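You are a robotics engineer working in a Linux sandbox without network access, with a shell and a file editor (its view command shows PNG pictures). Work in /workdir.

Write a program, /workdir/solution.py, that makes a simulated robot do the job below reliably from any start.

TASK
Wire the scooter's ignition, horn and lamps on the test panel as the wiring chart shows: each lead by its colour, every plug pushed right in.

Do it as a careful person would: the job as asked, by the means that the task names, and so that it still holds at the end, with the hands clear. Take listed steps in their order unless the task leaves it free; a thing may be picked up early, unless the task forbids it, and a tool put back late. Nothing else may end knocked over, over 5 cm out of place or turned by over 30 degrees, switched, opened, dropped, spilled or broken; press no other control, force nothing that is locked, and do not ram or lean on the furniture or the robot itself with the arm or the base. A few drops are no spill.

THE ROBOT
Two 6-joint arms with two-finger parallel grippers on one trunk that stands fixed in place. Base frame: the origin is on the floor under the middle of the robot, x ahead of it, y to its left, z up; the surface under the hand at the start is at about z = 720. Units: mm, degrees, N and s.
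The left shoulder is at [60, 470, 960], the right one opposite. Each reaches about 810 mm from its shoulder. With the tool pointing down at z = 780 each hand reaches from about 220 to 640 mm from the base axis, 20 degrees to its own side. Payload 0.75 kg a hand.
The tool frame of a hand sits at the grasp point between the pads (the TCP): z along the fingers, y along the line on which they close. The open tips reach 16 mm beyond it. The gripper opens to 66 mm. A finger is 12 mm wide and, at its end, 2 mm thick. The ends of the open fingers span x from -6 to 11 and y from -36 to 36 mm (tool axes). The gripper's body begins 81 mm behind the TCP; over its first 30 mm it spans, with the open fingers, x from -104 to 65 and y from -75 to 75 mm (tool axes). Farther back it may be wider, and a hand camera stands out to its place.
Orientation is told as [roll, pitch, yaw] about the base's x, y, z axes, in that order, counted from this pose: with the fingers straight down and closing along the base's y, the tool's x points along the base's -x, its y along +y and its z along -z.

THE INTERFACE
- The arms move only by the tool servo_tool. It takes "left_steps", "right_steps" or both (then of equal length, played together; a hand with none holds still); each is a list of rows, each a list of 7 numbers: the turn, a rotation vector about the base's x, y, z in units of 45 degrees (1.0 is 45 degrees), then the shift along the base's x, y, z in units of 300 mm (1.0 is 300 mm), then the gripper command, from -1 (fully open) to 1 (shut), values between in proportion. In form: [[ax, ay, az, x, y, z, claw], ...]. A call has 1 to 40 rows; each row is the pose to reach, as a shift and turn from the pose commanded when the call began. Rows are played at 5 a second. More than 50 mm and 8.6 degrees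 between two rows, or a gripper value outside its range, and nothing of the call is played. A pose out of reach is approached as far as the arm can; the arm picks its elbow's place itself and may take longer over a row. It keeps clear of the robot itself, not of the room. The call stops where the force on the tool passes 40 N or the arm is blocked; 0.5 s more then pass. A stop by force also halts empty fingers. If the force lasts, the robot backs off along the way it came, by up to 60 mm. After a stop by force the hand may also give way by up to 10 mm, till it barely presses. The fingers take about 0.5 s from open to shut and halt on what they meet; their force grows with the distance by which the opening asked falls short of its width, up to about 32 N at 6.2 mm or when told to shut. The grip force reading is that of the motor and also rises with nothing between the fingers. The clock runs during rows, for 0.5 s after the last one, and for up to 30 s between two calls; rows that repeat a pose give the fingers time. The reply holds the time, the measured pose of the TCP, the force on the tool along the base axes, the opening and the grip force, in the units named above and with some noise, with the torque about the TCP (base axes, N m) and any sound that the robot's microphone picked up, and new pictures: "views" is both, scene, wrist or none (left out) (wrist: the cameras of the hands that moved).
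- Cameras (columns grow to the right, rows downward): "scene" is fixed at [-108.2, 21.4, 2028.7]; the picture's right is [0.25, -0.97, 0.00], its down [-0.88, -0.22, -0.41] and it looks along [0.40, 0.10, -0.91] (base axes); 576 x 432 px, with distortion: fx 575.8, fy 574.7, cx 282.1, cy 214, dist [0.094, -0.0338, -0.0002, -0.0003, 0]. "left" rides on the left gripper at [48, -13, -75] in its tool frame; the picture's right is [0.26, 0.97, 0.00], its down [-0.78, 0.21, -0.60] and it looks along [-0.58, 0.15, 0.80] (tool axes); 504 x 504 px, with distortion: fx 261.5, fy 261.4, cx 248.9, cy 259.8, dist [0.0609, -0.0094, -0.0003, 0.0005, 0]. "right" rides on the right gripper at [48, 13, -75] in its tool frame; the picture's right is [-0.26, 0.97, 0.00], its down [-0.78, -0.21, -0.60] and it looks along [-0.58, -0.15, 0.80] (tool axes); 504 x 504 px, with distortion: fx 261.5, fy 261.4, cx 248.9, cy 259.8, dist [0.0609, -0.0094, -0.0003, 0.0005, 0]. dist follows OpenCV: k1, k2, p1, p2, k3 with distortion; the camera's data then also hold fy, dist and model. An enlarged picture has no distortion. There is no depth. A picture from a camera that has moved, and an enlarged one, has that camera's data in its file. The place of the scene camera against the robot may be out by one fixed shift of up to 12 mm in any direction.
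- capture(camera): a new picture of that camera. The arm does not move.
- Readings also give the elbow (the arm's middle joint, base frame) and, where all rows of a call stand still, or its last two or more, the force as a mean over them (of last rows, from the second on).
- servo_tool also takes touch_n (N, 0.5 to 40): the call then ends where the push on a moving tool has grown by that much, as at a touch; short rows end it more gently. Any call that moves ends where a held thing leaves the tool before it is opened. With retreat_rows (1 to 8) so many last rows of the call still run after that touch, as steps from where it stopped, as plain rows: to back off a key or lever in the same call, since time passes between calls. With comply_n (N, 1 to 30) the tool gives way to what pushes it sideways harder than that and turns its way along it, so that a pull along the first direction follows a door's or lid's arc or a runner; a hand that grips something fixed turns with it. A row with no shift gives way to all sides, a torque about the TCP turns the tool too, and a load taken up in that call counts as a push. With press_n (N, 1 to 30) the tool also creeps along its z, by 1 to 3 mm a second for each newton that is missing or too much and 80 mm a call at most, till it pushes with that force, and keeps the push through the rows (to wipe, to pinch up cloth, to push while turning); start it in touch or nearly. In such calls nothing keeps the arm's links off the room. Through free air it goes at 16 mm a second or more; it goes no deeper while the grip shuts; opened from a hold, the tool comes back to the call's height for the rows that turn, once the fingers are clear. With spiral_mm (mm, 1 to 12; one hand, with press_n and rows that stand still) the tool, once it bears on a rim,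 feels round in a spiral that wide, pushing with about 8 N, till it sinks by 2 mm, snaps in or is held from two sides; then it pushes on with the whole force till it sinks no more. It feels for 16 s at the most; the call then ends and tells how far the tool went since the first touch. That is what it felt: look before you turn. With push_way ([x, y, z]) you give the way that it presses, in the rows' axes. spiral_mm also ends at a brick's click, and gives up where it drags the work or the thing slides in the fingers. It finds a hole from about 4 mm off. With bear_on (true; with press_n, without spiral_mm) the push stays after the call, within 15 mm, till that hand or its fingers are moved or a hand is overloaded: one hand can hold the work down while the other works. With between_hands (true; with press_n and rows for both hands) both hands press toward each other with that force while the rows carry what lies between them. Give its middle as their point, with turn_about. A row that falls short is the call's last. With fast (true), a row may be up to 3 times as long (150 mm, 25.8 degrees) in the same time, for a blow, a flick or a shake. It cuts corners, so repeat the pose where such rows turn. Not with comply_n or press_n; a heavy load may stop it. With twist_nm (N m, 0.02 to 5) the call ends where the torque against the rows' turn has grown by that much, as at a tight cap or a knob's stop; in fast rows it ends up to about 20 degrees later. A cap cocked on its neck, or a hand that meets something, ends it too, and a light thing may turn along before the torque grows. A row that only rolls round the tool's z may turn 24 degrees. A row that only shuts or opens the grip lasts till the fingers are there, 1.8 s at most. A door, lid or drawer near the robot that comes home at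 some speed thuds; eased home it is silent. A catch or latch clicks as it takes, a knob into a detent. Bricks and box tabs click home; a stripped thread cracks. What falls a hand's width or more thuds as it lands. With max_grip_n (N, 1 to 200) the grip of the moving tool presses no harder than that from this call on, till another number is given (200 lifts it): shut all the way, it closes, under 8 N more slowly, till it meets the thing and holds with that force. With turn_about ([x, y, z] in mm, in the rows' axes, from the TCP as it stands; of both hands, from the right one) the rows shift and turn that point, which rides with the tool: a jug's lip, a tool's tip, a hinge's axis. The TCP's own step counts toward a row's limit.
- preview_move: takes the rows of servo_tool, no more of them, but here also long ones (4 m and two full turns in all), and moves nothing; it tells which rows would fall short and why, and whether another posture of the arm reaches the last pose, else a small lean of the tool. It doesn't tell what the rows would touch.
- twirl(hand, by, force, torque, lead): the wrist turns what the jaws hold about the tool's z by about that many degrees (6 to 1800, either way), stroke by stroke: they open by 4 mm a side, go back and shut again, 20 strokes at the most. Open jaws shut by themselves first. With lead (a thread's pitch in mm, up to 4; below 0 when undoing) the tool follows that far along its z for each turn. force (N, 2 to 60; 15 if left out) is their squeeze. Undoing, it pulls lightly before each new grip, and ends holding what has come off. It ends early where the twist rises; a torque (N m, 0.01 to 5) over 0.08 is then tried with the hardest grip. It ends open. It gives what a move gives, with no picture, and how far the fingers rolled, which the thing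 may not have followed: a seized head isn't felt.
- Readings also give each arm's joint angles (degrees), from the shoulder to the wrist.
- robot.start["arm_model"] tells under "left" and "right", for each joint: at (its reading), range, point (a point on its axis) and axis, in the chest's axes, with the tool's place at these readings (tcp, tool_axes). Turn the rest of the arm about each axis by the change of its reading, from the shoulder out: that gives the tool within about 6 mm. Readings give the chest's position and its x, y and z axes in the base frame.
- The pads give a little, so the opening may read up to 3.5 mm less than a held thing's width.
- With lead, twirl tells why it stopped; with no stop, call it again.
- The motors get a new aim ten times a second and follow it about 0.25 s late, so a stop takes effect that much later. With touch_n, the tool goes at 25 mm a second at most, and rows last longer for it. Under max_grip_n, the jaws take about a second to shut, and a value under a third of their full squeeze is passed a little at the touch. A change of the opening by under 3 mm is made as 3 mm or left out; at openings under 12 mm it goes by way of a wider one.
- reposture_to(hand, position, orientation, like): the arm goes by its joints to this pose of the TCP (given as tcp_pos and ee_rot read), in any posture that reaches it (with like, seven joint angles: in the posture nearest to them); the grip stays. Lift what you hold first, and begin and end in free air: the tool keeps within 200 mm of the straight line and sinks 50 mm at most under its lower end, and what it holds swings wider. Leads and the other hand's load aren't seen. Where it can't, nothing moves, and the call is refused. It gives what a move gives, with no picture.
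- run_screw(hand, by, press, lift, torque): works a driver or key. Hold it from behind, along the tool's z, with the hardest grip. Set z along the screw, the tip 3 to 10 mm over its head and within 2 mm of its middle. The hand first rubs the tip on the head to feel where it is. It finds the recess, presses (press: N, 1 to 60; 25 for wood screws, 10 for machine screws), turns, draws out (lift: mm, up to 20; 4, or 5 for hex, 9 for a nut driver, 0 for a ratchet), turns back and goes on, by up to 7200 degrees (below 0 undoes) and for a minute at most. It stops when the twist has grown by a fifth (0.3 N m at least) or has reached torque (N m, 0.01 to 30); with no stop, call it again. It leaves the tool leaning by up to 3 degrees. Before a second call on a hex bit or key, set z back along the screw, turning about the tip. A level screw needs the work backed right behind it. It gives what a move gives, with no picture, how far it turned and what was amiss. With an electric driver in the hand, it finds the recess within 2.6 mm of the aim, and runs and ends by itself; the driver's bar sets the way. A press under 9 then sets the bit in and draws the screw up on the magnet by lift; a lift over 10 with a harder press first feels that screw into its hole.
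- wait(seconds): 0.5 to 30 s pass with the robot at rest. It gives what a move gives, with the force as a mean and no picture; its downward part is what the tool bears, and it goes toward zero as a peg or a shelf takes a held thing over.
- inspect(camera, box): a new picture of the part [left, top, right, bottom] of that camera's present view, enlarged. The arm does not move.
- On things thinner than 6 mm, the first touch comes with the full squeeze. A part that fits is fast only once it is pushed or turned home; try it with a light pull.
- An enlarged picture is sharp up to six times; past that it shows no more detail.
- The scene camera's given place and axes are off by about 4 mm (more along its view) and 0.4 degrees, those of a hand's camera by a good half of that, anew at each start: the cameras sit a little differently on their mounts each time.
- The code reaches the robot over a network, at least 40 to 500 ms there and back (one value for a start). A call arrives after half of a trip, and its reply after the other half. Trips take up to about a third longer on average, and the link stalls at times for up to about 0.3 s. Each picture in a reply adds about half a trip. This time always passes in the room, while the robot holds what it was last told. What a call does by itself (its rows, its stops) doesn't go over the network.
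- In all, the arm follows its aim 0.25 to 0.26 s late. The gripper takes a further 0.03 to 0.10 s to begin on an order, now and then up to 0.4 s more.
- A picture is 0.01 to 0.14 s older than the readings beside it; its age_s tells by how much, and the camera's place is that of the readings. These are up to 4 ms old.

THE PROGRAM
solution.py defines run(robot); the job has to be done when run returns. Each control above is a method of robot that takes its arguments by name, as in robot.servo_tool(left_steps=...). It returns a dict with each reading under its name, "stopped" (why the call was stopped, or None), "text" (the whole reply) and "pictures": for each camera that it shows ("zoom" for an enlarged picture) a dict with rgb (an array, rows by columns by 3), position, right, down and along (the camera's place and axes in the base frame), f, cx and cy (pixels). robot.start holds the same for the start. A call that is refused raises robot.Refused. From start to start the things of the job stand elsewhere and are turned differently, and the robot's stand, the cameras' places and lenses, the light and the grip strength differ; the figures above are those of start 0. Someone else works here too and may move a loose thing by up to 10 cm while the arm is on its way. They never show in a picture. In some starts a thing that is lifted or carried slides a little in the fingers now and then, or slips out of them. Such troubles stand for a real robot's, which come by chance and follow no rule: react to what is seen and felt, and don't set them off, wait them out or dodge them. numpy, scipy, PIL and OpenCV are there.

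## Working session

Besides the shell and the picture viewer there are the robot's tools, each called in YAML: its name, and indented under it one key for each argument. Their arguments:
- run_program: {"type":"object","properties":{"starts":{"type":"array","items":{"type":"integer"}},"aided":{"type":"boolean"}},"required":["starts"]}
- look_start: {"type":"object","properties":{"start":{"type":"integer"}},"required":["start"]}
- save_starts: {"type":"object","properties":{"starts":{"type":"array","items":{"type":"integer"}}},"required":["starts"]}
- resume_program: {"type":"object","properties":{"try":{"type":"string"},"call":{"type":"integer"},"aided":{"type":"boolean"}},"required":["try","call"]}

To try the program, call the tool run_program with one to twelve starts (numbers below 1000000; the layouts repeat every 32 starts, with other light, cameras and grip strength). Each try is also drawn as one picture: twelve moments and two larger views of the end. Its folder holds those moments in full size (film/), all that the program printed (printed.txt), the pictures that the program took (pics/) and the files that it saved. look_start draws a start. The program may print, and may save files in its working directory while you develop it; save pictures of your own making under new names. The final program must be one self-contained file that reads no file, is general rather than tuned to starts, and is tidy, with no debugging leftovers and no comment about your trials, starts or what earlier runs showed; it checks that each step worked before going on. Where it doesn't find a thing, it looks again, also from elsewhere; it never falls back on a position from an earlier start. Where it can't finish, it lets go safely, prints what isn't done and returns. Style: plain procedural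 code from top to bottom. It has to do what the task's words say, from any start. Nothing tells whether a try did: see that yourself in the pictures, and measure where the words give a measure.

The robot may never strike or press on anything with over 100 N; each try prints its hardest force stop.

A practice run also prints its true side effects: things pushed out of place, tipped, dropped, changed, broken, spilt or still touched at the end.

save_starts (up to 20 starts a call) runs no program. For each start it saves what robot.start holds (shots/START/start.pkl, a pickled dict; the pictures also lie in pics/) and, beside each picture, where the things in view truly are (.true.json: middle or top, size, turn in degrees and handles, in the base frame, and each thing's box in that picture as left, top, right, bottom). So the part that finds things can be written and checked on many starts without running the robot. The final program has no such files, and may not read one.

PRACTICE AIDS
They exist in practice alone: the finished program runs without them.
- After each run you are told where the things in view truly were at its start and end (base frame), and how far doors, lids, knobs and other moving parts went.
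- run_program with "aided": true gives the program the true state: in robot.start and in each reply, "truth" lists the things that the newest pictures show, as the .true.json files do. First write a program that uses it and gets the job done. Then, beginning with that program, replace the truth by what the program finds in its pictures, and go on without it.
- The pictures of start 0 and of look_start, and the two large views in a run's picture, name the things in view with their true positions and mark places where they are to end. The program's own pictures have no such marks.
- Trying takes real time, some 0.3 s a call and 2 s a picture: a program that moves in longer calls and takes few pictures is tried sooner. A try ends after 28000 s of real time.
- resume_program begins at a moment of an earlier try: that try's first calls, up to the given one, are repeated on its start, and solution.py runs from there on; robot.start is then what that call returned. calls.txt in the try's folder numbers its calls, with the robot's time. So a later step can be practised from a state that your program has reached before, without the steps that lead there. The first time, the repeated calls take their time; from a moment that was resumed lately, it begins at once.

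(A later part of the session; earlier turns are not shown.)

View /workdir/runs/041_start128/film.png

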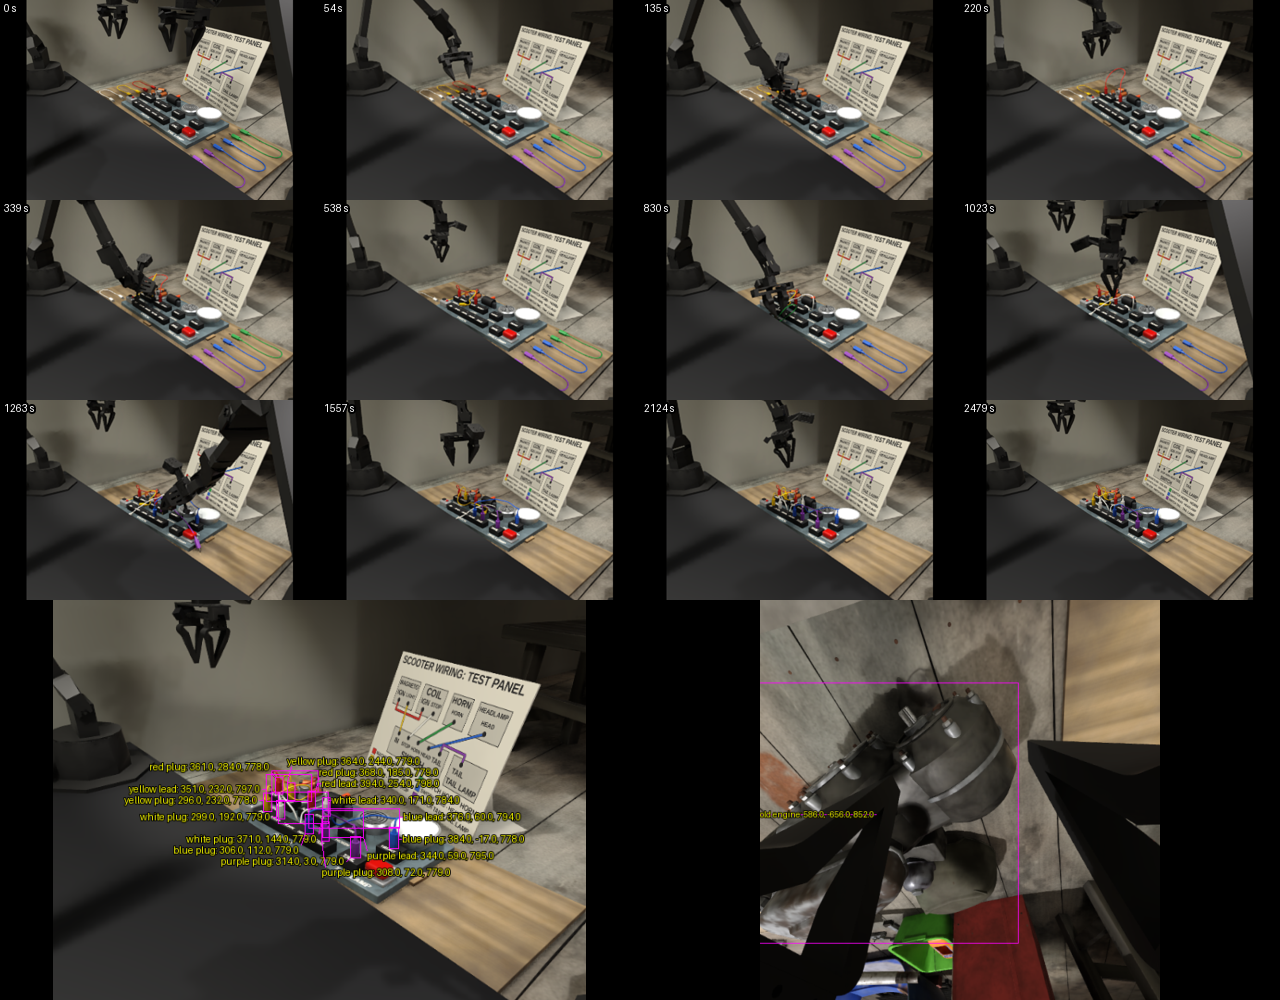

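```bash
cd /workdir && wc -l core.py panel.py plug.py job.py && cat core.py
```

```text
  263 core.py
  212 panel.py
  217 plug.py
  794 job.py
 1486 total
import cv2
import numpy as np
from scipy.ndimage import gaussian_filter1d
from scipy.spatial.transform import Rotation

# ---------------------------------------------------------------- geometry

inv, norm = np.linalg.inv, np.linalg.norm
UP = np.array([0.0, 0.0, 1.0])


def unit(v):
    return np.asarray(v, float) / max(norm(v), 1e-9)


def wrap(angle):
    return (angle + 180) % 360 - 180


def turn(vector):
    """Rotation matrix of a rotation vector in degrees."""
    return cv2.Rodrigues(np.radians(np.array(vector, float)))[0]


def zyz(a, b, c=0.0):
    return turn([0, 0, a]) @ turn([0, b, 0]) @ turn([0, 0, c])


def frame(R=np.eye(3), p=(0, 0, 0)):
    T = np.eye(4)
    T[:3, :3], T[:3, 3] = R, p
    return T


def nudge(v):
    return frame(turn(v[:3]), v[3:6])


def twist(T):
    return np.r_[Rotation.from_matrix(T[:3, :3]).as_rotvec(degrees=True), T[:3, 3]]


def apply(T, points):
    return np.asarray(points, float) @ T[:3, :3].T + T[:3, 3]


def attitude(heading, tilt):
    """Tool axes with the fingers swung from straight down toward a heading; the camera is below them if tilt > 0."""
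    return zyz(heading, 180 - tilt)


# ---------------------------------------------------------------- arm model

SIDE = {'left': -1, 'right': 1}
UPPER_ARM, FOREARM, HAND, CRANK = 305.94, 300.0, 200.0, 11.31
LIMITS = np.array([[-170, -100, 30, -160, 8, -163], [170, 67, 170, 160, 115, 163]], float)
SOFTNESS = np.array([0.5, 0.23, 0.235, 0.68, 0.46, 0.8])  # degrees per N m
state = {}


def forward(hand, q):
    forearm = zyz(q[0], q[1] + q[2])
    R = forearm @ zyz(*q[3:])
    wrist = state[hand]['shoulder'] + UPPER_ARM * zyz(q[0], q[1] + CRANK)[:, 2] + FOREARM * forearm[:, 2]
    return frame(R, wrist + HAND * R[:, 2])


def inverse(hand, T):
    """Elbow-up joint angles for a tool pose in the base frame, clipped to the arm's length."""
    w = T[:3, 3] - HAND * T[:3, 2] - state[hand]['shoulder']
    d = np.clip(norm(w), 20, UPPER_ARM + FOREARM - 0.01)
    lean = np.degrees(np.arctan2(np.hypot(w[0], w[1]), w[2]))
    upper = lean - np.degrees(np.arccos((UPPER_ARM ** 2 + d * d - FOREARM ** 2) / (2 * UPPER_ARM * d)))
    fore = lean + np.degrees(np.arccos((FOREARM ** 2 + d * d - UPPER_ARM ** 2) / (2 * FOREARM * d)))
    waist = np.degrees(np.arctan2(w[1], w[0]))
    W = zyz(waist, fore).T @ T[:3, :3]
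    wrist = np.degrees([np.arctan2(W[1, 2], W[0, 2]), np.arccos(np.clip(W[2, 2], -1, 1)), np.arctan2(W[2, 1], -W[2, 0])])
    return np.r_[waist, upper - CRANK, fore - upper + CRANK, wrist]


def gravity_load(q):
    """Rough torque of the arm's own weight on each joint, in N m."""
    upper, fore = zyz(q[0], q[1] + CRANK), zyz(q[0], q[1] + q[2])
    tool = fore @ zyz(*q[3:])
    wrist = 0.95 * (90 * tool[:, 2] - 8 * tool[:, 0])
    elbow = wrist + 1.36 * FOREARM * fore[:, 2]
    shoulder = elbow + 2.24 * UPPER_ARM * upper[:, 2]
    axes = [UP, upper[:, 1], upper[:, 1], fore[:, 2], fore @ zyz(q[3], 0)[:, 1], tool[:, 2]]
    return np.array([m[0] * a[1] - m[1] * a[0] for m, a in zip([shoulder, shoulder, elbow, wrist, wrist, wrist], axes)]) * 9.81e-3


# The calibration vector holds the panel's pose, then for each arm: joint offsets, joint sag per N m,
# the error of the arm's foot, that of the camera's mount, and a remainder that only holds near the last look.
ARM_SPREAD = np.r_[[2.0] * 6, 0.001, 0.15, 0.2, 0.6, 0.6, 0.3, [0.15] * 3, [1.0] * 3, [0.3] * 3, [2.0] * 3, [0.15] * 3, [0.7] * 3]
OFFSET, SAG, FOOT, MOUNT, REST = (slice(6 * i, 6 * i + 6) for i in range(5))


def arm_part(hand):
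    return slice(6, 36) if hand == 'left' else slice(36, 66)


def nearness(hand, q):
    return np.exp(-np.abs(q - state[hand]['seen_at']).max() / 25)


def true_tool(hand, q, x=None):
    """Where the tool really is over the panel when the joints read q."""
    x = state['x'] if x is None else x
    arm = x[arm_part(hand)]
    foot = frame(p=state[hand]['shoulder'])
    T = foot @ nudge(arm[FOOT]) @ inv(foot) @ forward(hand, q + arm[OFFSET] + arm[SAG] * gravity_load(q))
    return inv(nudge(x[:6])) @ T @ nudge(arm[REST] * nearness(hand, q))


def tool_camera(hand, x=None):
    x = state['x'] if x is None else x
    return state[hand]['mount'] @ nudge(x[arm_part(hand)][MOUNT])


def joints_for(hand, T):
    """The joint readings at which the tool really is at T."""
    aim = nudge(state['x'][:6]) @ T
    for _ in range(3):
        q = inverse(hand, aim)
        aim = forward(hand, q) @ inv(true_tool(hand, q)) @ T
    return inverse(hand, aim)


def tool(hand):
    return true_tool(hand, state[hand]['q'])


def jacobian(function, x, steps):
    base = function(x)
    return np.stack([(function(x + np.eye(len(x))[i] * s) - base) / s if s else 0 * base for i, s in enumerate(steps)], 1)


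def calibrate(hand, residual):
    """Kalman update of the calibration; residual(x) is in units of its own noise."""
    x0, P = state['x'], state['P']
    steps = np.zeros(len(x0))
    steps[:6] = steps[arm_part(hand)] = 0.01
    x = x0
    for _ in range(3):
        A = jacobian(residual, x, steps)
        gain = P @ A.T @ inv(A @ P @ A.T + np.eye(len(A)))
        x, before = x0 - gain @ (residual(x) - A @ (x - x0)), x
        if np.abs(x - before).max() < 0.5:
            break
    keep = np.eye(len(x)) - gain @ A
    state['x'], state['P'] = x, keep @ P @ keep.T + gain @ gain.T


# ---------------------------------------------------------------- motion

def take_readings(reply):
    state['reply'] = reply
    state['snaps'] += 'snap' in reply.get('text', '')
    for hand in SIDE:
        R = Rotation.from_euler('xyz', reply[hand + '_ee_rot'], degrees=True).as_matrix() @ attitude(0, 0)
        arm = state[hand]
        arm['q'] = inverse(hand, frame(R, reply[hand + '_tcp_pos']))
        arm['gap'] = reply[hand + '_finger_gap']
        arm['force'] = np.array(reply[hand + '_ft_force'], float)


def play(hand, aims, start, **options):
    """Send joint aims as rows, counted from the aim that the arm now holds."""
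    claw = float(np.clip(1 - state[hand]['opening'] / 33, -1, 1))
    poses = [forward(hand, start)]
    for a, b in zip([start] + aims, aims):
        for n in range(1, 200):
            part = [forward(hand, a + (b - a) * i / n) for i in range(n + 1)]
            steps = np.array([twist(inv(before) @ after) for before, after in zip(part, part[1:])])
            if norm(steps[:, :3], axis=1).max() < 7.5 and norm(steps[:, 3:], axis=1).max() < 42:
                break
        poses += part[1:]
    for first in range(0, len(poses) - 1, 40):
        origin = poses[first]
        rows = [[*map(float, twist(T @ inv(origin))[:3] / 45), *map(float, (T[:3, 3] - origin[:3, 3]) / 300), claw]
                for T in poses[first + 1:first + 41]]
        take_readings(state['robot'].servo_tool(**{hand + '_steps': rows}, **options))
        if state['reply']['stopped']:
            note(hand, 'STOP', state[hand]['force'], state['reply']['stopped'][:100])  # DEBUG
            return False
    return True


def friction_band(load):
    """How far each joint's aim must lead before the joint moves, in degrees."""
    return np.array([0.1, 0.15, 0.1, 0.1, 0.1, 0.05]) + np.array([0, 0.075, 0.03, 0, 0, 0]) * np.abs(load)


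def follow(hand, path, hold=0, **options):
    """Run through joint readings, leading each joint by about the width of its friction band."""
    arm = state[hand]
    start, slack = arm['q'], arm['slack']
    band = friction_band(gravity_load(path[-1]))
    aims, lead, before = [], slack, start
    for q in path:
        lead = np.where(np.abs(q - before) > 0.025, band * np.sign(q - before), lead)
        aims.append(q + lead)
        before = q
    done = play(hand, aims + aims[-1:] * hold, start + slack, **options)
    arm['slack'] = np.where(np.abs(arm['q'] - start) > 1.0, lead, np.clip(aims[-1] - arm['q'], -band, band))
    return done


def settle(hand, T, tolerance=0.5, tries=4):
    """Correct by the readings until the tool is at T."""
    for _ in range(tries):
        miss = twist(inv(T) @ tool(hand))
        if norm(miss[3:]) < tolerance and norm(miss[:3]) < 0.7 + tolerance / 3:
            return True
        follow(hand, [joints_for(hand, T)], hold=1)
    return False


def line(hand, start, end, step):
    """Joint readings along a straight move of the tool."""
    change = twist(end @ inv(start))[:3]
    n = int(max(norm(end[:3, 3] - start[:3, 3]) / step, norm(change) / 6)) + 1
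    return [joints_for(hand, frame(turn(change * s) @ start[:3, :3], start[:3, 3] + (end[:3, 3] - start[:3, 3]) * s))
            for s in np.arange(1, n + 1) / n]


def glide(hand, T, step=20, hold=1, **options):
    return follow(hand, line(hand, tool(hand), T, step), hold, **options)


def bring_to(hand, q, place, point=(0, 0, 0)):
    """The same wrist angles, with the other joints changed to put a point of the tool at a place."""
    def miss(v):
        return apply(true_tool(hand, np.r_[v, q[3:]]), point) - place

    v = q[:3]
    for _ in range(4):
        A = jacobian(miss, v, [0.01] * 3)
        v = np.maximum(v - inv(A.T @ A + 0.05 * np.eye(3)) @ A.T @ miss(v), [-180, -180, 20])
    return np.r_[v, q[3:]]


def yielding(hand, q, point, force):
    """How far the joints' aims must lie beyond q for a point of the tool to push down with this force."""
    A = jacobian(lambda v: apply(true_tool(hand, v), point), q, [0.01] * 6)
    torque = np.degrees(A.T @ force) / 1000
    return SOFTNESS * torque + friction_band(gravity_load(q) - torque) * [0, 0.8, 0, 0, 0, 0]


def set_opening(hand, opening, rows=2, **options):
    state[hand]['opening'] = opening
    q = state[hand]['q']
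    play(hand, [q] * rows, q, **options)


def start_up(robot):
    state['robot'], state['snaps'] = robot, 0
    for hand in SIDE:
        shoulder = np.array(robot.start['arm_model'][hand]['point'][1]) + np.round(robot.start['chest position'])
        state[hand] = dict(shoulder=shoulder, opening=66.0, plug=None, slack=np.zeros(6), seen_at=np.zeros(6))
        right, along = unit([-0.256 * SIDE[hand], 0.9667, 0]), unit([-0.5768, -0.1528 * SIDE[hand], 0.8025])
        state[hand]['mount'] = frame(np.c_[right, np.cross(along, right), along], [47.7, 12.65 * SIDE[hand], -75.25])
    take_readings(robot.start)
```

```bash
cd /workdir && cat panel.py
```

```text
# ---------------------------------------------------------------- the panel
# Places on the panel are counted from its middle at the level of the sockets: x away from the robot, y to the left.

# Socket: x, y and the type size of the word printed in front of it.
SOCKETS = {
    'MAGNETO IGN': (1, 162, 11.6), 'MAGNETO LIGHT': (1, 122, 11.35), 'COIL IGN': (1, 62, 11.6),
    'COIL STOP': (1, 22, 10.05), 'HORN HORN': (1, -50, 9.2), 'HEADLAMP HEAD': (1, -140, 9.7),
    'SWITCH IN': (-67, 115, 12.65), 'SWITCH STOP': (-67, 75, 10.05), 'SWITCH HORN': (-67, 35, 9.2),
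    'SWITCH HEAD': (-67, -5, 9.7), 'SWITCH TAIL': (-67, -45, 12.7), 'TAIL LAMP TAIL': (-67, -115, 12.7)}
CAPTIONS = {
    'MAGNETO': (-28, 141.9, 11.35), 'COIL': (-28, 42, 14.1), 'HORN': (-28, -50, 11.35),
    'HEADLAMP': (-28, -140, 11.7), 'SWITCH': (-95, 35, 12.7), 'TAIL LAMP': (-95, -135, 14.1)}
PLATE_HALF, PLATE_Z, BOARD_Z, SOCKET_HEIGHT = (105, 195), -20.0, -36.0, 768.0

# Letter: advance and pen strokes, in hundredths of the type size.
GLYPHS = {
    'A': (72, "11 6 33 63 39 63 61 6, 22 23 50 23"),
    'C': (72, "62 51 53 61 39 64 19 56 12 35 19 13 39 5 54 9 63 19"),
    'D': (72, "14 6 14 63 38 63 56 54 61 35 56 15 38 6 14 6"),
    'E': (67, "56 63 14 63 14 6 57 6, 14 35 53 35"),
    'G': (78, "64 52 54 62 39 64 19 56 12 35 19 13 39 5 54 7 65 13 65 31 46 31"),
    'H': (72, "14 6 14 63, 58 6 58 63, 14 35 58 35"),
    'I': (28, "14 6 14 63"),
    'L': (61, "14 63 14 6 52 6"),
    'M': (83, "13 6 13 63 21 63 42 6 62 63 70 63 70 6"),
    'N': (72, "13 6 13 63 17 63 55 6 59 6 59 63"),
    'O': (78, "39 5 19 13 12 35 19 56 39 64 59 56 66 35 59 13 39 5"),
    'P': (67, "14 6 14 63 42 63 56 55 56 38 42 30 14 30"),
    'R': (72, "14 6 14 63 45 63 59 56 59 40 45 32 14 32, 42 32 59 6"),
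    'S': (67, "54 54 45 63 33 64 20 62 13 51 20 40 46 32 56 20 48 8 33 5 19 8 11 17"),
    'T': (61, "7 63 54 63, 30 63 30 6"),
    'W': (94, "9 63 26 6 47 63 68 6 85 63"),
    ' ': (28, "")}


def lettering(word, x, y, size):
    lines, pen = [], 0
    for before, letter in zip(' ' + word, word):
        pen -= {'TA': 7, 'TO': 2}.get(before + letter, 0)
        advance, strokes = GLYPHS[letter]
        lines += [np.array(s.split(), float).reshape(-1, 2) + [pen, 0] for s in strokes.split(',') if s]
        pen += advance
    return [np.c_[x - 0.07 + (s[:, 1] - 34.5) * size / 100, y - (s[:, 0] - pen / 2) * size / 100] for s in lines]


def draw_mark(centre, half, lines, width):
    n = np.round((np.array(half) + 4) * 12).astype(int)
    ink = np.zeros(2 * n + 1, np.uint8)
    points = [np.round(((s - centre[:2]) * 12 + n)[:, ::-1] * 16).astype(np.int32) for s in lines]
    cv2.polylines(ink, points, False, 255, round(width * 12), cv2.LINE_AA, 4)
    return dict(centre=np.array(centre, float), half=np.array(half), ink=ink.astype(np.float32))


def draw_marks():
    """The socket rings and pieces of the printed words: the landmarks by which a camera finds its place."""
    angles = np.radians(np.arange(0, 361, 15))
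    ring = 2.55 * np.c_[np.cos(angles), np.sin(angles)]
    marks = [draw_mark((x, y, 0), (5, 5), [ring + [x, y]], 0.85) for x, y, _ in SOCKETS.values()]
    words = [(name.split()[-1], x - 14, y, size, 0) for name, (x, y, size) in SOCKETS.items()]
    for word, x, y, size, z in words + [(name, *place, PLATE_Z) for name, place in CAPTIONS.items()]:
        lines = lettering(word, x, y, size)
        across = np.vstack(lines)[:, 1]
        cuts = np.linspace(across.min() - 2.5, across.max() + 2.5, max(1, round((np.ptp(across) + 5) / 17)) + 1)
        marks += [draw_mark((x, (a + b) / 2, z), (0.345 * size + 1, (b - a) / 2), lines, 0.13 * size) for a, b in zip(cuts, cuts[1:])]
    return marks


# ---------------------------------------------------------------- pictures

def camera_frame(pic):
    u, _, vt = np.linalg.svd(np.array([pic['right'], pic['down'], pic['along']], float).T)
    return frame(u @ vt, pic['position'])


def pixels(pic, points, T=None):
    T = pic['T'] if T is None else T
    c = (np.asarray(points, float) - T[:3, 3]) @ T[:3, :3]
    return c[..., :2] / np.maximum(c[..., 2:], 1.0) * pic['f'] + [pic['cx'], pic['cy']]


def flatten(pic, image, centre, half, k, T=None):
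    """A level patch as if seen from straight above, k pixels to the mm; rows run along x, columns along y."""
    n = np.round(np.array(half) * k).astype(int)
    K = np.array([[pic['f'], 0, pic['cx']], [0, pic['f'], pic['cy']], [0, 0, 1]])
    plane = np.array([[0, 1 / k, centre[0] - n[0] / k], [1 / k, 0, centre[1] - n[1] / k], [0, 0, centre[2]], [0, 0, 1]])
    H = K @ inv(pic['T'] if T is None else T)[:3] @ plane
    patch = cv2.warpPerspective(image, H, (2 * n[1] + 1, 2 * n[0] + 1), flags=cv2.INTER_LINEAR | cv2.WARP_INVERSE_MAP)
    patch[H[2, 0] * np.arange(2 * n[1] + 1) + H[2, 1] * np.arange(2 * n[0] + 1)[:, None] + H[2, 2] < 1] = 0
    return patch


def peak(score):
    """Offset of the best match from the middle of a score map, and its score."""
    i, j = np.unravel_index(np.argmax(score), score.shape)
    if not (0 < i < score.shape[0] - 1 and 0 < j < score.shape[1] - 1):
        return np.zeros(2), 0.0
    s = score[i - 1:i + 2, j - 1:j + 2].astype(float)
    mixed = (s[2, 2] + s[0, 0] - s[0, 2] - s[2, 0]) / 4
    curve = np.array([[s[0, 1] + s[2, 1] - 2 * s[1, 1], mixed], [mixed, s[1, 0] + s[1, 2] - 2 * s[1, 1]]])
    step = -np.linalg.pinv(curve) @ [(s[2, 1] - s[0, 1]) / 2, (s[1, 2] - s[1, 0]) / 2]
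    return np.array([i, j]) + step.clip(-1, 1) - np.array(score.shape) // 2, s[1, 1]


def match_mark(pic, grey, T, mark, reach, k):
    """Scores of a landmark at all places within reach of where it is expected; None if it cannot be in view."""
    uv = pixels(pic, mark['centre'] + np.array([[0, 0, 0], [1, 0, 0], [0, 1, 0]]), T)
    J = (uv[1:] - uv[0]).T
    scale = np.linalg.svd(J, compute_uv=False)
    margin = (reach - 5) * scale[0]
    if (mark['centre'] - T[:3, 3]) @ T[:3, 2] < 30 or scale[1] < 0.45:
        return None
    if np.any(uv[0] < -margin) or np.any(uv[0] > np.array(grey.shape[::-1]) + margin):
        return None
    blur = inv(J.T @ J) + np.eye(2) * (0.5 if reach > 8 else 0.15) ** 2
    grid = np.stack(np.mgrid[-3 * k:3 * k + 1, -3 * k:3 * k + 1], -1) / k
    kernel = np.exp(-0.5 * np.einsum('abi,ij,abj->ab', grid, inv(blur), grid))
    skip, middle, n = 12 // k, np.array(mark['ink'].shape) // 2, np.round(mark['half'] * k).astype(int)
    ink = cv2.GaussianBlur(mark['ink'], (0, 0), 4 / k)[middle[0] % skip::skip, middle[1] % skip::skip]
    low, high = middle // skip - n, middle // skip + n + 1
    template = cv2.filter2D(ink, -1, kernel)[low[0]:high[0], low[1]:high[1]]
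    patch = flatten(pic, grey, mark['centre'], (n + round(reach * k)) / k, k, T)
    return np.nan_to_num(cv2.matchTemplate(patch, template, cv2.TM_CCOEFF_NORMED)).clip(-1, 1)


def sight_marks(pic, grey, T, reach):
    """Landmarks found in a picture: their places on the panel, and their pixels."""
    k = 2 if reach > 8 else 3 if reach > 3 else 6
    maps = [(mark['centre'], match_mark(pic, grey, T, mark, reach, k)) for mark in state['marks']]
    maps = [(centre, score) for centre, score in maps if score is not None]
    shift = np.zeros(2)
    if reach > 8 and maps:
        votes = sum(cv2.dilate((score - 0.5).clip(0) ** 2, np.ones((13, 13))) for _, score in maps)
        i, j = np.unravel_index(np.argmax(cv2.GaussianBlur(votes, (0, 0), 2)), votes.shape)
        maps = [(centre, np.pad(score, 14)[i:i + 29, j:j + 29]) for centre, score in maps]
        shift = (np.array([i, j]) - np.array(votes.shape) // 2) / k
    found = [(centre, *peak(score)) for centre, score in maps]
    found = [(centre, centre + np.r_[shift + offset / k, 0]) for centre, offset, best in found if best > (0.6 if reach > 3 else 0.75)]
    found = np.reshape(found, (-1, 2, 3))
    return found[:, 0], pixels(pic, found[:, 1], T)


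def locate(pic, spread, reach):
    """Fit the camera's pose to the landmarks. Gives the pose, the root of its weight and the count of landmarks that agree."""
    grey = pic['rgb'].astype(np.float32).mean(2)
    prior = np.linalg.cholesky(inv(spread)).T
    v = np.zeros(6)
    for r in [reach] + [r for r in (7, 3, 1.5) if r < reach]:
        places, uv = sight_marks(pic, grey, pic['T'] @ nudge(v), r)
        if len(places) < 2:
            return None, None, 0
        noise = np.hypot(0.25, 0.08 * pic['f'] / norm(places - pic['T'][:3, 3], axis=1))[:, None]

        def misses(v):
            return ((pixels(pic, places, pic['T'] @ nudge(v)) - uv) / noise).ravel()

        for tolerance in np.repeat([40, 12, 4] if r >= 3 else [4, 2.5], 3):
            distance = norm(misses(v).reshape(-1, 2), axis=1)
            weight = np.repeat(1 / np.sqrt(1 + (distance / tolerance) ** 4), 2)
            A = jacobian(misses, v, [0.01] * 6) * weight[:, None]
            v = v - np.linalg.lstsq(np.vstack([A, prior]), np.r_[weight * misses(v), prior @ v], rcond=None)[0]
    u, s, vt = np.linalg.svd(A, full_matrices=False)
    pull = -u.T @ (weight * misses(v))
    return pic['T'] @ nudge(v), (s[:, None] * vt, pull), int((distance < 3).sum())


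def look(hand, box=(0, 0, 504, 504), need=3):
    """Take a picture with a hand's camera, and correct the calibration by the landmarks in it."""
    pic = dict(state['robot'].inspect(camera=hand, box=[int(b) for b in box])['pictures']['zoom'], hand=hand)
    arm = state[hand]
    q = arm['q'] = inverse(hand, camera_frame(pic) @ inv(arm['mount']))
    rest = np.arange(len(state['x']))[arm_part(hand)][REST]
    fade = np.ones(len(state['x']))
    fade[rest] = min(nearness(hand, q), 0.98)
    state['x'], state['P'] = state['x'] * fade, state['P'] * np.outer(fade, fade)
    state['P'][rest, rest] += (1 - fade[rest] ** 2) * ARM_SPREAD[REST] ** 2
    state['P'][:6, :6] += np.diag([0, 0, 0.02, 0.15, 0.15, 0]) ** 2
    arm['seen_at'] = q

    def camera(x):
        return true_tool(hand, q, x) @ tool_camera(hand, x)

    pic['T'] = camera(state['x'])
    A = jacobian(lambda x: twist(inv(pic['T']) @ camera(x)), state['x'], [0.01] * len(state['x']))
    spread = A @ state['P'] @ A.T
    doubt = np.sqrt(np.trace(spread[:3, :3])) * np.radians(1) * (pic['T'][2, 3] + 100) + np.sqrt(np.trace(spread[3:, 3:]))
    reach = float(np.clip(2 * doubt + 3, 6, 70))
    T, weight, pic['marks'] = locate(pic, spread * 4, reach)
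    if pic['marks'] >= (need if reach < 15 else 6 if reach < 35 else 10):
        calibrate(hand, lambda x: weight[0] @ twist(inv(T) @ camera(x)) - weight[1])
        pic['T'] = camera(state['x'])
    else:
        pic['marks'] = 0
    return pic


def panel_from_afar():
    """The rough place of the blue-grey panel in the scene camera's picture, in the base frame."""
    pic = state['robot'].inspect(camera='scene', box=[0, 0, 576, 432])['pictures']['zoom']
    rgb = cv2.GaussianBlur(pic['rgb'].astype(np.float32), (0, 0), 1)
    blue = np.clip((rgb[..., 2] + rgb[..., 1] - 2 * rgb[..., 0]) / (rgb.sum(2) + 60), -0.1, 0.1)
    centre, k = np.array([500, 0, SOCKET_HEIGHT + PLATE_Z]), 0.25
    plan = flatten(pic, blue, centre, (500, 700), k, camera_frame(pic))
    grid = np.stack(np.mgrid[-40:41, -62:63], -1) / k
    best = (-1, None)
    for yaw in range(-20, 21, 4):
        inside = np.all(np.abs(grid @ turn([0, 0, yaw])[:2, :2]) < PLATE_HALF, -1)
        offset, score = peak(cv2.matchTemplate(plan, inside.astype(np.float32), cv2.TM_CCOEFF_NORMED))
        if score > best[0]:
            best = score, np.r_[0, 0, yaw, centre[:2] + offset / k, SOCKET_HEIGHT]
    return best[1]
```

```bash
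cd /workdir && cat plug.py
```

```text
# ---------------------------------------------------------------- outlines

def sample(image, uv):
    uv = uv.astype(np.float32).reshape(len(uv), -1, 2)
    return cv2.remap(image, uv, None, cv2.INTER_LINEAR)


def spaced(lines):
    """Points along lines given as (start, end, count), and the lines' directions there."""
    return np.array([(a + (b - a) * s, unit(b - a)) for a, b, n in lines for s in (np.arange(n) + 0.7) / (n + 0.4)]).transpose(1, 0, 2)


def find_edges(pic, points, ways, reach):
    """The strongest edges within reach mm of the given edge points: pixels, normals, strengths and pixels to the mm."""
    uv = pixels(pic, points)
    along = pixels(pic, points + ways) - uv
    along /= norm(along, axis=1)[:, None] + 1e-9
    normal = along[:, ::-1] * [1, -1]
    scale = pic['f'] / norm(points.mean(0) - pic['T'][:3, 3])
    reach = max(reach * scale, 1.2)
    offsets = np.arange(-np.ceil(reach) - 3, np.ceil(reach) + 3.1, 0.5)
    across = uv[:, None] + normal[:, None] * offsets[:, None]
    image = np.sqrt(pic['rgb'].astype(np.float32))
    profile = np.mean([sample(image, across + along[:, None] * s * scale) for s in (-0.6, -0.3, 0, 0.3, 0.6)], 0)
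    slope = norm(gaussian_filter1d(profile, 1.5, axis=1, order=1), axis=2)
    crest = (slope[:, 1:-1] >= slope[:, 2:]) & (slope[:, 1:-1] > slope[:, :-2])
    i = (np.sqrt(slope[:, 1:-1]) * crest * np.exp(-0.7 * (offsets[1:-1] / reach) ** 2)).argmax(1) + 1
    a, b, c = (slope[np.arange(len(i)), i + k] for k in (-1, 0, 1))
    shift = offsets[i] + np.clip(0.25 * (a - c) / (a - 2 * b + c - 1e-9), -0.5, 0.5)
    return uv + normal * shift[:, None], normal, b, scale


def fit_outline(pics, outline, P, spread, reaches):
    """Fit a thing's pose to its edges in the pictures. Gives the pose and the share of its edges that were met."""
    v, prior = np.zeros(6), 1 / np.array(spread, float)
    for reach in reaches:
        pose, seen = P @ nudge(v), []
        for pic in pics:
            points, ways = outline(apply(inv(pose), pic['T'][:3, 3]))
            seen.append((pic, points, *find_edges(pic, apply(pose, points), ways @ pose[:3, :3].T, reach)))

        def misses(v):
            return np.concatenate([((pixels(pic, apply(P @ nudge(v), points)) - uv) * normal).sum(1) / np.hypot(0.3, 0.06 * scale)
                                   for pic, points, uv, normal, _, scale in seen])

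        clear = np.clip(np.concatenate([s[4] for s in seen]) / 0.2 - 0.3, 0, 1)
        for tolerance in np.array([5, 3, 2]) * max(reach, 0.6):
            weight = clear / np.sqrt(1 + (misses(v) / tolerance) ** 4)
            A = np.vstack([jacobian(misses, v, [0.01] * 6) * weight[:, None], np.diag(prior)])
            v = v - np.linalg.lstsq(A, np.r_[weight * misses(v), prior * v], rcond=None)[0]
    return P @ nudge(v), float(np.mean(clear / (1 + (misses(v) / 1.6) ** 4)))


def finger_outline(eye):
    corners = np.array([[12.2, 47.2, -6], [8.9, 33.35, 16], [-1.4, 33.25, 16], [-9.3, 35.45, -6]])
    return spaced([(a * [1, s, 1], b * [1, s, 1], n) for s in (-1, 1) for a, b, n in zip(corners, corners[1:], (8, 5, 8))])


def find_fingers(hand, pics):
    """Correct the camera's place on the hand by the open fingertips, which stay dark in all the pictures."""
    dark = np.max([cv2.GaussianBlur(pic['rgb'], (0, 0), 0.6).mean(2) for pic in pics], 0).clip(0, 100).astype(np.float32)
    pic = dict(pics[0], rgb=cv2.merge([dark] * 3), T=state[hand]['mount'])
    points, ways = finger_outline(None)
    outward = np.cross(ways, points - pic['T'][:3, 3]) * np.sign(points[:, 1:2])
    outward /= norm(outward, axis=1)[:, None]
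    shifts = np.mgrid[-8:8.1:0.7, -8:8.1:0.7, -8:8.1:2].reshape(3, -1).T @ pic['T'][:3, :3].T
    outer, inner = (sample(dark, pixels(pic, shifts[:, None] + points + s * outward)) for s in (1, -1))
    start = frame(p=shifts[np.abs((outer - inner).mean(1)).argmax()])
    P, share = fit_outline([pic], finger_outline, start, [0.3] * 3 + [3] * 3, [1, 0.7, 0.5])
    if share > 0.5:
        tip = apply(inv(pic['T']) @ P, FINGERTIP)
        calibrate(hand, lambda x: (apply(inv(tool_camera(hand, x)), FINGERTIP) - tip) / [0.2, 0.2, 0.7])
    note(hand, 'fingers', share, state['x'][arm_part(hand)][:24], state['x'][:6])  # DEBUG


# ---------------------------------------------------------------- plugs
# A plug's frame sits in the middle of its eight-sided body, z toward the pin, x out of one of the flats.

RADIUS, BODY, PIN_TIP, TAIL = 6.5, 12.5, 26.5, 22.5
FINGERTIP = np.array([3.7, 0.0, 16.0])
HUES = {'red': (3, 10, 0.5), 'yellow': (48, 7, 0.6), 'green': (131, 25, 0.35), 'blue': (221, 11, 0.45), 'purple': (284, 25, 0.35)}
HOPS = [s * np.array(hop) for s in (-1, 1) for hop in [(0, 18, 0, 0, 0, 0), (0, 36, 0, 0, 0, 0), (0, 0, 0, 8, 0, 0), (0, 0, 0, 0, 0, 3.5), (0, 0, 0, 0, 0, 7)]]


def colour_map(rgb, colour):
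    """How much each pixel looks like a lead of this colour, from 0 to 1."""
    hue, saturation, value = cv2.split(cv2.cvtColor(cv2.GaussianBlur(rgb, (0, 0), 0.7).astype(np.float32) / 255, cv2.COLOR_RGB2HSV))
    if colour == 'white':
        return np.clip((0.26 - saturation) / 0.08, 0, 1) * np.clip((value - 0.42) / 0.2, 0, 1)
    middle, width, least = HUES[colour]
    return (np.clip((width - np.abs(wrap(hue - middle))) / 4 + 0.5, 0, 1) * np.clip((saturation - least) / 0.15 + 0.5, 0, 1)
            * np.clip((value - 0.1) / 0.08, 0, 1))


def heading_of(v):
    return np.degrees(np.arctan2(v[1], v[0]))


def plug_frame(centre, axis, up=UP):
    side = unit(np.cross(axis, up + np.array([1e-6, 2e-6, 0])))
    return frame(np.c_[np.cross(side, axis), side, axis], centre)


def lying_plug(x, y, z, heading):
    return plug_frame((x, y, z), zyz(heading, 90)[:, 2])


def plug_outline(eye):
    """The edges of a plug that are seen from this place in its frame."""
    flats = np.array([zyz(45 * i, 90)[:, 2] for i in range(8)])
    corners = RADIUS * (flats + np.roll(flats, -1, 0)) / (1 + np.sqrt(0.5))
    facing = flats @ eye - RADIUS > 0.08 * norm(eye)
    end = BODY * UP
    lines = [(corners[i] - end, corners[i] + end, 8) for i in range(8) if facing[i] or facing[i - 7]]
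    lines += [(corners[i - 1] + s * end, corners[i] + s * end, 3) for i in range(8) for s in (-1, 1)
              if facing[i] or (s * eye[2] - BODY > 0.35 * norm(eye) and s > 0)]
    side = unit(np.cross(UP, eye))
    for s, length, wide, narrow in ((-1, TAIL - BODY, 4.4, 2.5), (1, PIN_TIP - BODY - 3, 1.5, 1.5)):
        hidden = max(0, BODY - s * eye[2]) / max(norm(eye[:2]), 1) * RADIUS / length
        if hidden < 0.6:
            for base, top in ((k * wide * side + s * end, k * narrow * side + s * (BODY + length) * UP) for k in (-1, 1)):
                lines.append((base + (top - base) * hidden, top, 3))
            lines += [(PIN_TIP * UP - 0.3 * side, PIN_TIP * UP + 0.3 * side, 2)] * (s > 0)
    return spaced(lines or [(corners[i - 1] - end, corners[i] - end, 3) for i in range(8)])


def plug_likeness(pic, tint, centres, axes):
    """For many poses at once: how much of the plug's shape has the colour, less how much of its surroundings has."""
    inside = [(a, b, 0) for a in (-10, -5, 0, 5, 10) for b in (-5, 0, 5)] + [(-16, 2, 0), (-16, -2, 0), (-20, 0, 0), (-24, 0, 0)]
    outside = [(a, s * b, c) for s in (-1, 1) for a, b, c in
               [(-9, 9.5, 0), (-3, 9.5, 0), (3, 9.5, 0), (9, 9.5, 0), (-16, 6.5, -1), (-21, 5.5, -1), (15, 3.5, 1), (15, 5.5, 1)]]
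    a, b, beyond = np.array(inside + outside, float).T[:, :, None]
    view = centres - pic['T'][:3, 3]
    view /= norm(view, axis=1)[:, None]
    side = np.cross(axes, view)
    side /= norm(side, axis=1)[:, None] + 1e-9
    cap = np.cross(view, side) * RADIUS * np.abs((axes * view).sum(1))[:, None]
    values = sample(tint, pixels(pic, centres[:, None] + a * axes[:, None] + b * side[:, None] + beyond * cap[:, None]))
    return values[:, :len(inside)].mean(1) - values[:, len(inside):].mean(1)


def match_plug(pic, colour, P, spread, sway):
    """The pose near P whose shape fits the colour best, without sinking into the board or shrinking to an end-on view.
    spread: how far its middle may be off (3 x 3); sway: how far its direction may."""
    random = np.random.default_rng(0)
    tint = cv2.GaussianBlur(colour_map(pic['rgb'], colour), (0, 0), 0.8 * pic['f'] / norm(P[:3, 3] - pic['T'][:3, 3]))
    guesses = np.r_[P[:3, 3], P[:3, 2]] + np.c_[random.normal(size=(3000, 3)) @ spread, random.normal(size=(3000, 3)) * sway]
    for size in (1.5, 1.0, 0.6, 0.3, 0):
        guesses[:, 3:] /= norm(guesses[:, 3:], axis=1)[:, None]
        sunk = BOARD_Z + RADIUS + BODY * np.abs(guesses[:, 5]) - 4 - guesses[:, 2]
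        end_on = np.abs(guesses[:, 3:] @ unit(P[:3, 3] - pic['T'][:3, 3]))
        scores = plug_likeness(pic, tint, guesses[:, :3], guesses[:, 3:]) - sunk.clip(0) / 25 - 0.45 * (end_on - 0.25).clip(0)
        best = guesses[np.argsort(-scores)[:40]]
        guesses = np.repeat(best, 25, 0) + random.normal(size=(1000, 6)) * size * [1, 1, 1, 0.08, 0.08, 0.08]
    middle = best[:8].mean(0)
    return plug_frame(middle[:3], unit(middle[3:]), P[:3, 0]), scores.max()


def fit_plug(pic, P, rounds=3):
    """Fit a plug's edges, starting at P and hopping on from the best fit so far. Gives the pose and the share of edges met."""
    spread = (10, 10, 15, 4, 4, 4)
    best = P, 0
    for hops in [[np.zeros(6)]] + [HOPS] * rounds:
        start = best[0] if best[1] > 0.55 else P
        facing = plug_frame(start[:3, 3], start[:3, 2], pic['T'][:3, 3] - start[:3, 3])
        fits = [fit_outline([pic], plug_outline, facing @ nudge(hop) @ nudge([0, 0, roll, 0, 0, 0]), spread, [2.2, 1.4, 0.8])
                for hop in hops for roll in (-15, 0, 15)]
        fits = [fit for fit in fits if abs(unit(fit[0][:3, 3] - pic['T'][:3, 3]) @ fit[0][:3, 2]) < 0.88]
        fits = [fit_outline([pic], plug_outline, pose, spread, [1.2, 0.7, 0.4]) for pose, _ in sorted(fits, key=lambda fit: -fit[1])[:3]]
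        before, best = best[1], max(fits + [best], key=lambda fit: fit[1])
        if best[1] > 0.88 or best[1] < before + 0.01:
            break
    return best


def lookalikes(P, ray):
    """Poses that look much like P along a line of sight: nearer or farther, and tipped along that line."""
    across = unit(P[:3, 2] - ray * (P[:3, 2] @ ray))
    return [plug_frame(P[:3, 3] + depth * ray, unit(across + tip * ray)) for depth in (-28, -14, 0, 14) for tip in (-0.7, -0.25, 0.25, 0.7)]


def search_fingers(pic, colour):
    """The likeliest poses of a plug anywhere between the fingers. The picture's pose and these are in the tool's frame."""
    scale = pic['f'] / norm(FINGERTIP - pic['T'][:3, 3])
    image = cv2.GaussianBlur(np.sqrt(pic['rgb'].astype(np.float32)), (0, 0), 0.35 * scale)
    slopes = [cv2.Sobel(image, -1, *order, scale=scale / 8) for order in ((1, 0), (0, 1))]
    tint = cv2.GaussianBlur(colour_map(pic['rgb'], colour), (0, 0), 0.8 * scale)
    shifts, found = lattice(np.arange(-7, 12, 2), [-0.7, 0, 0.7], np.arange(-22, 16, 0.8)), []
    for angle in range(15, 115, 6):
        P = frame(turn([0, angle, 0]), FINGERTIP)
        points, ways = plug_outline(apply(inv(P), pic['T'][:3, 3]))
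        along = pixels(pic, apply(P, points + ways)) - pixels(pic, apply(P, points))
        length = norm(along, axis=1) / scale + 1e-9
        along /= scale * length[:, None]
        du, dv = (sample(slope, pixels(pic, apply(P, shifts[:, None] + points))) for slope in slopes)
        strength = norm(du * along[:, 1:] - dv * along[:, :1], axis=2)
        clear = strength / (strength + norm(du * along[:, :1] + dv * along[:, 1:], axis=2) + 0.4)
        centres = apply(P, shifts)
        score = (clear - 0.25) @ length / 60 + 0.2 * plug_likeness(pic, tint, centres, np.tile(P[:3, 2], (len(shifts), 1)))
        found.append((score.max(), frame(P[:3, :3], centres[score.argmax()])))
    return [P for _, P in sorted(found, key=lambda fit: -fit[0])[:4]]


def spot_plugs(pic, colour):
    """Rough poses of whatever in the picture may be a plug of this colour, the likeliest first."""
    centre, half = np.array([-45, 0, PLATE_Z]), np.array([200, 480])
    plan = flatten(pic, colour_map(pic['rgb'], colour), centre, half, 1)
    blobs = cv2.GaussianBlur(plan, (0, 0), 4.5) - cv2.GaussianBlur(plan, (0, 0), 13)
    tops = np.argwhere((blobs > 0.2) & (blobs == cv2.dilate(blobs, np.ones((21, 21)))))
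    found = []
    for top in sorted(tops, key=lambda top: -blobs[tuple(top)])[:10]:
        place = centre + np.r_[top - half, 0]
        ray = unit(place - pic['T'][:3, 3])
        found.append(match_plug(pic, colour, frame(p=place), 3 * np.eye(3) + 12 * np.outer(ray, ray), (10, 10, 3)))
    return [P for P, score in sorted(found, key=lambda fit: -fit[1]) if score > 0.5]
```

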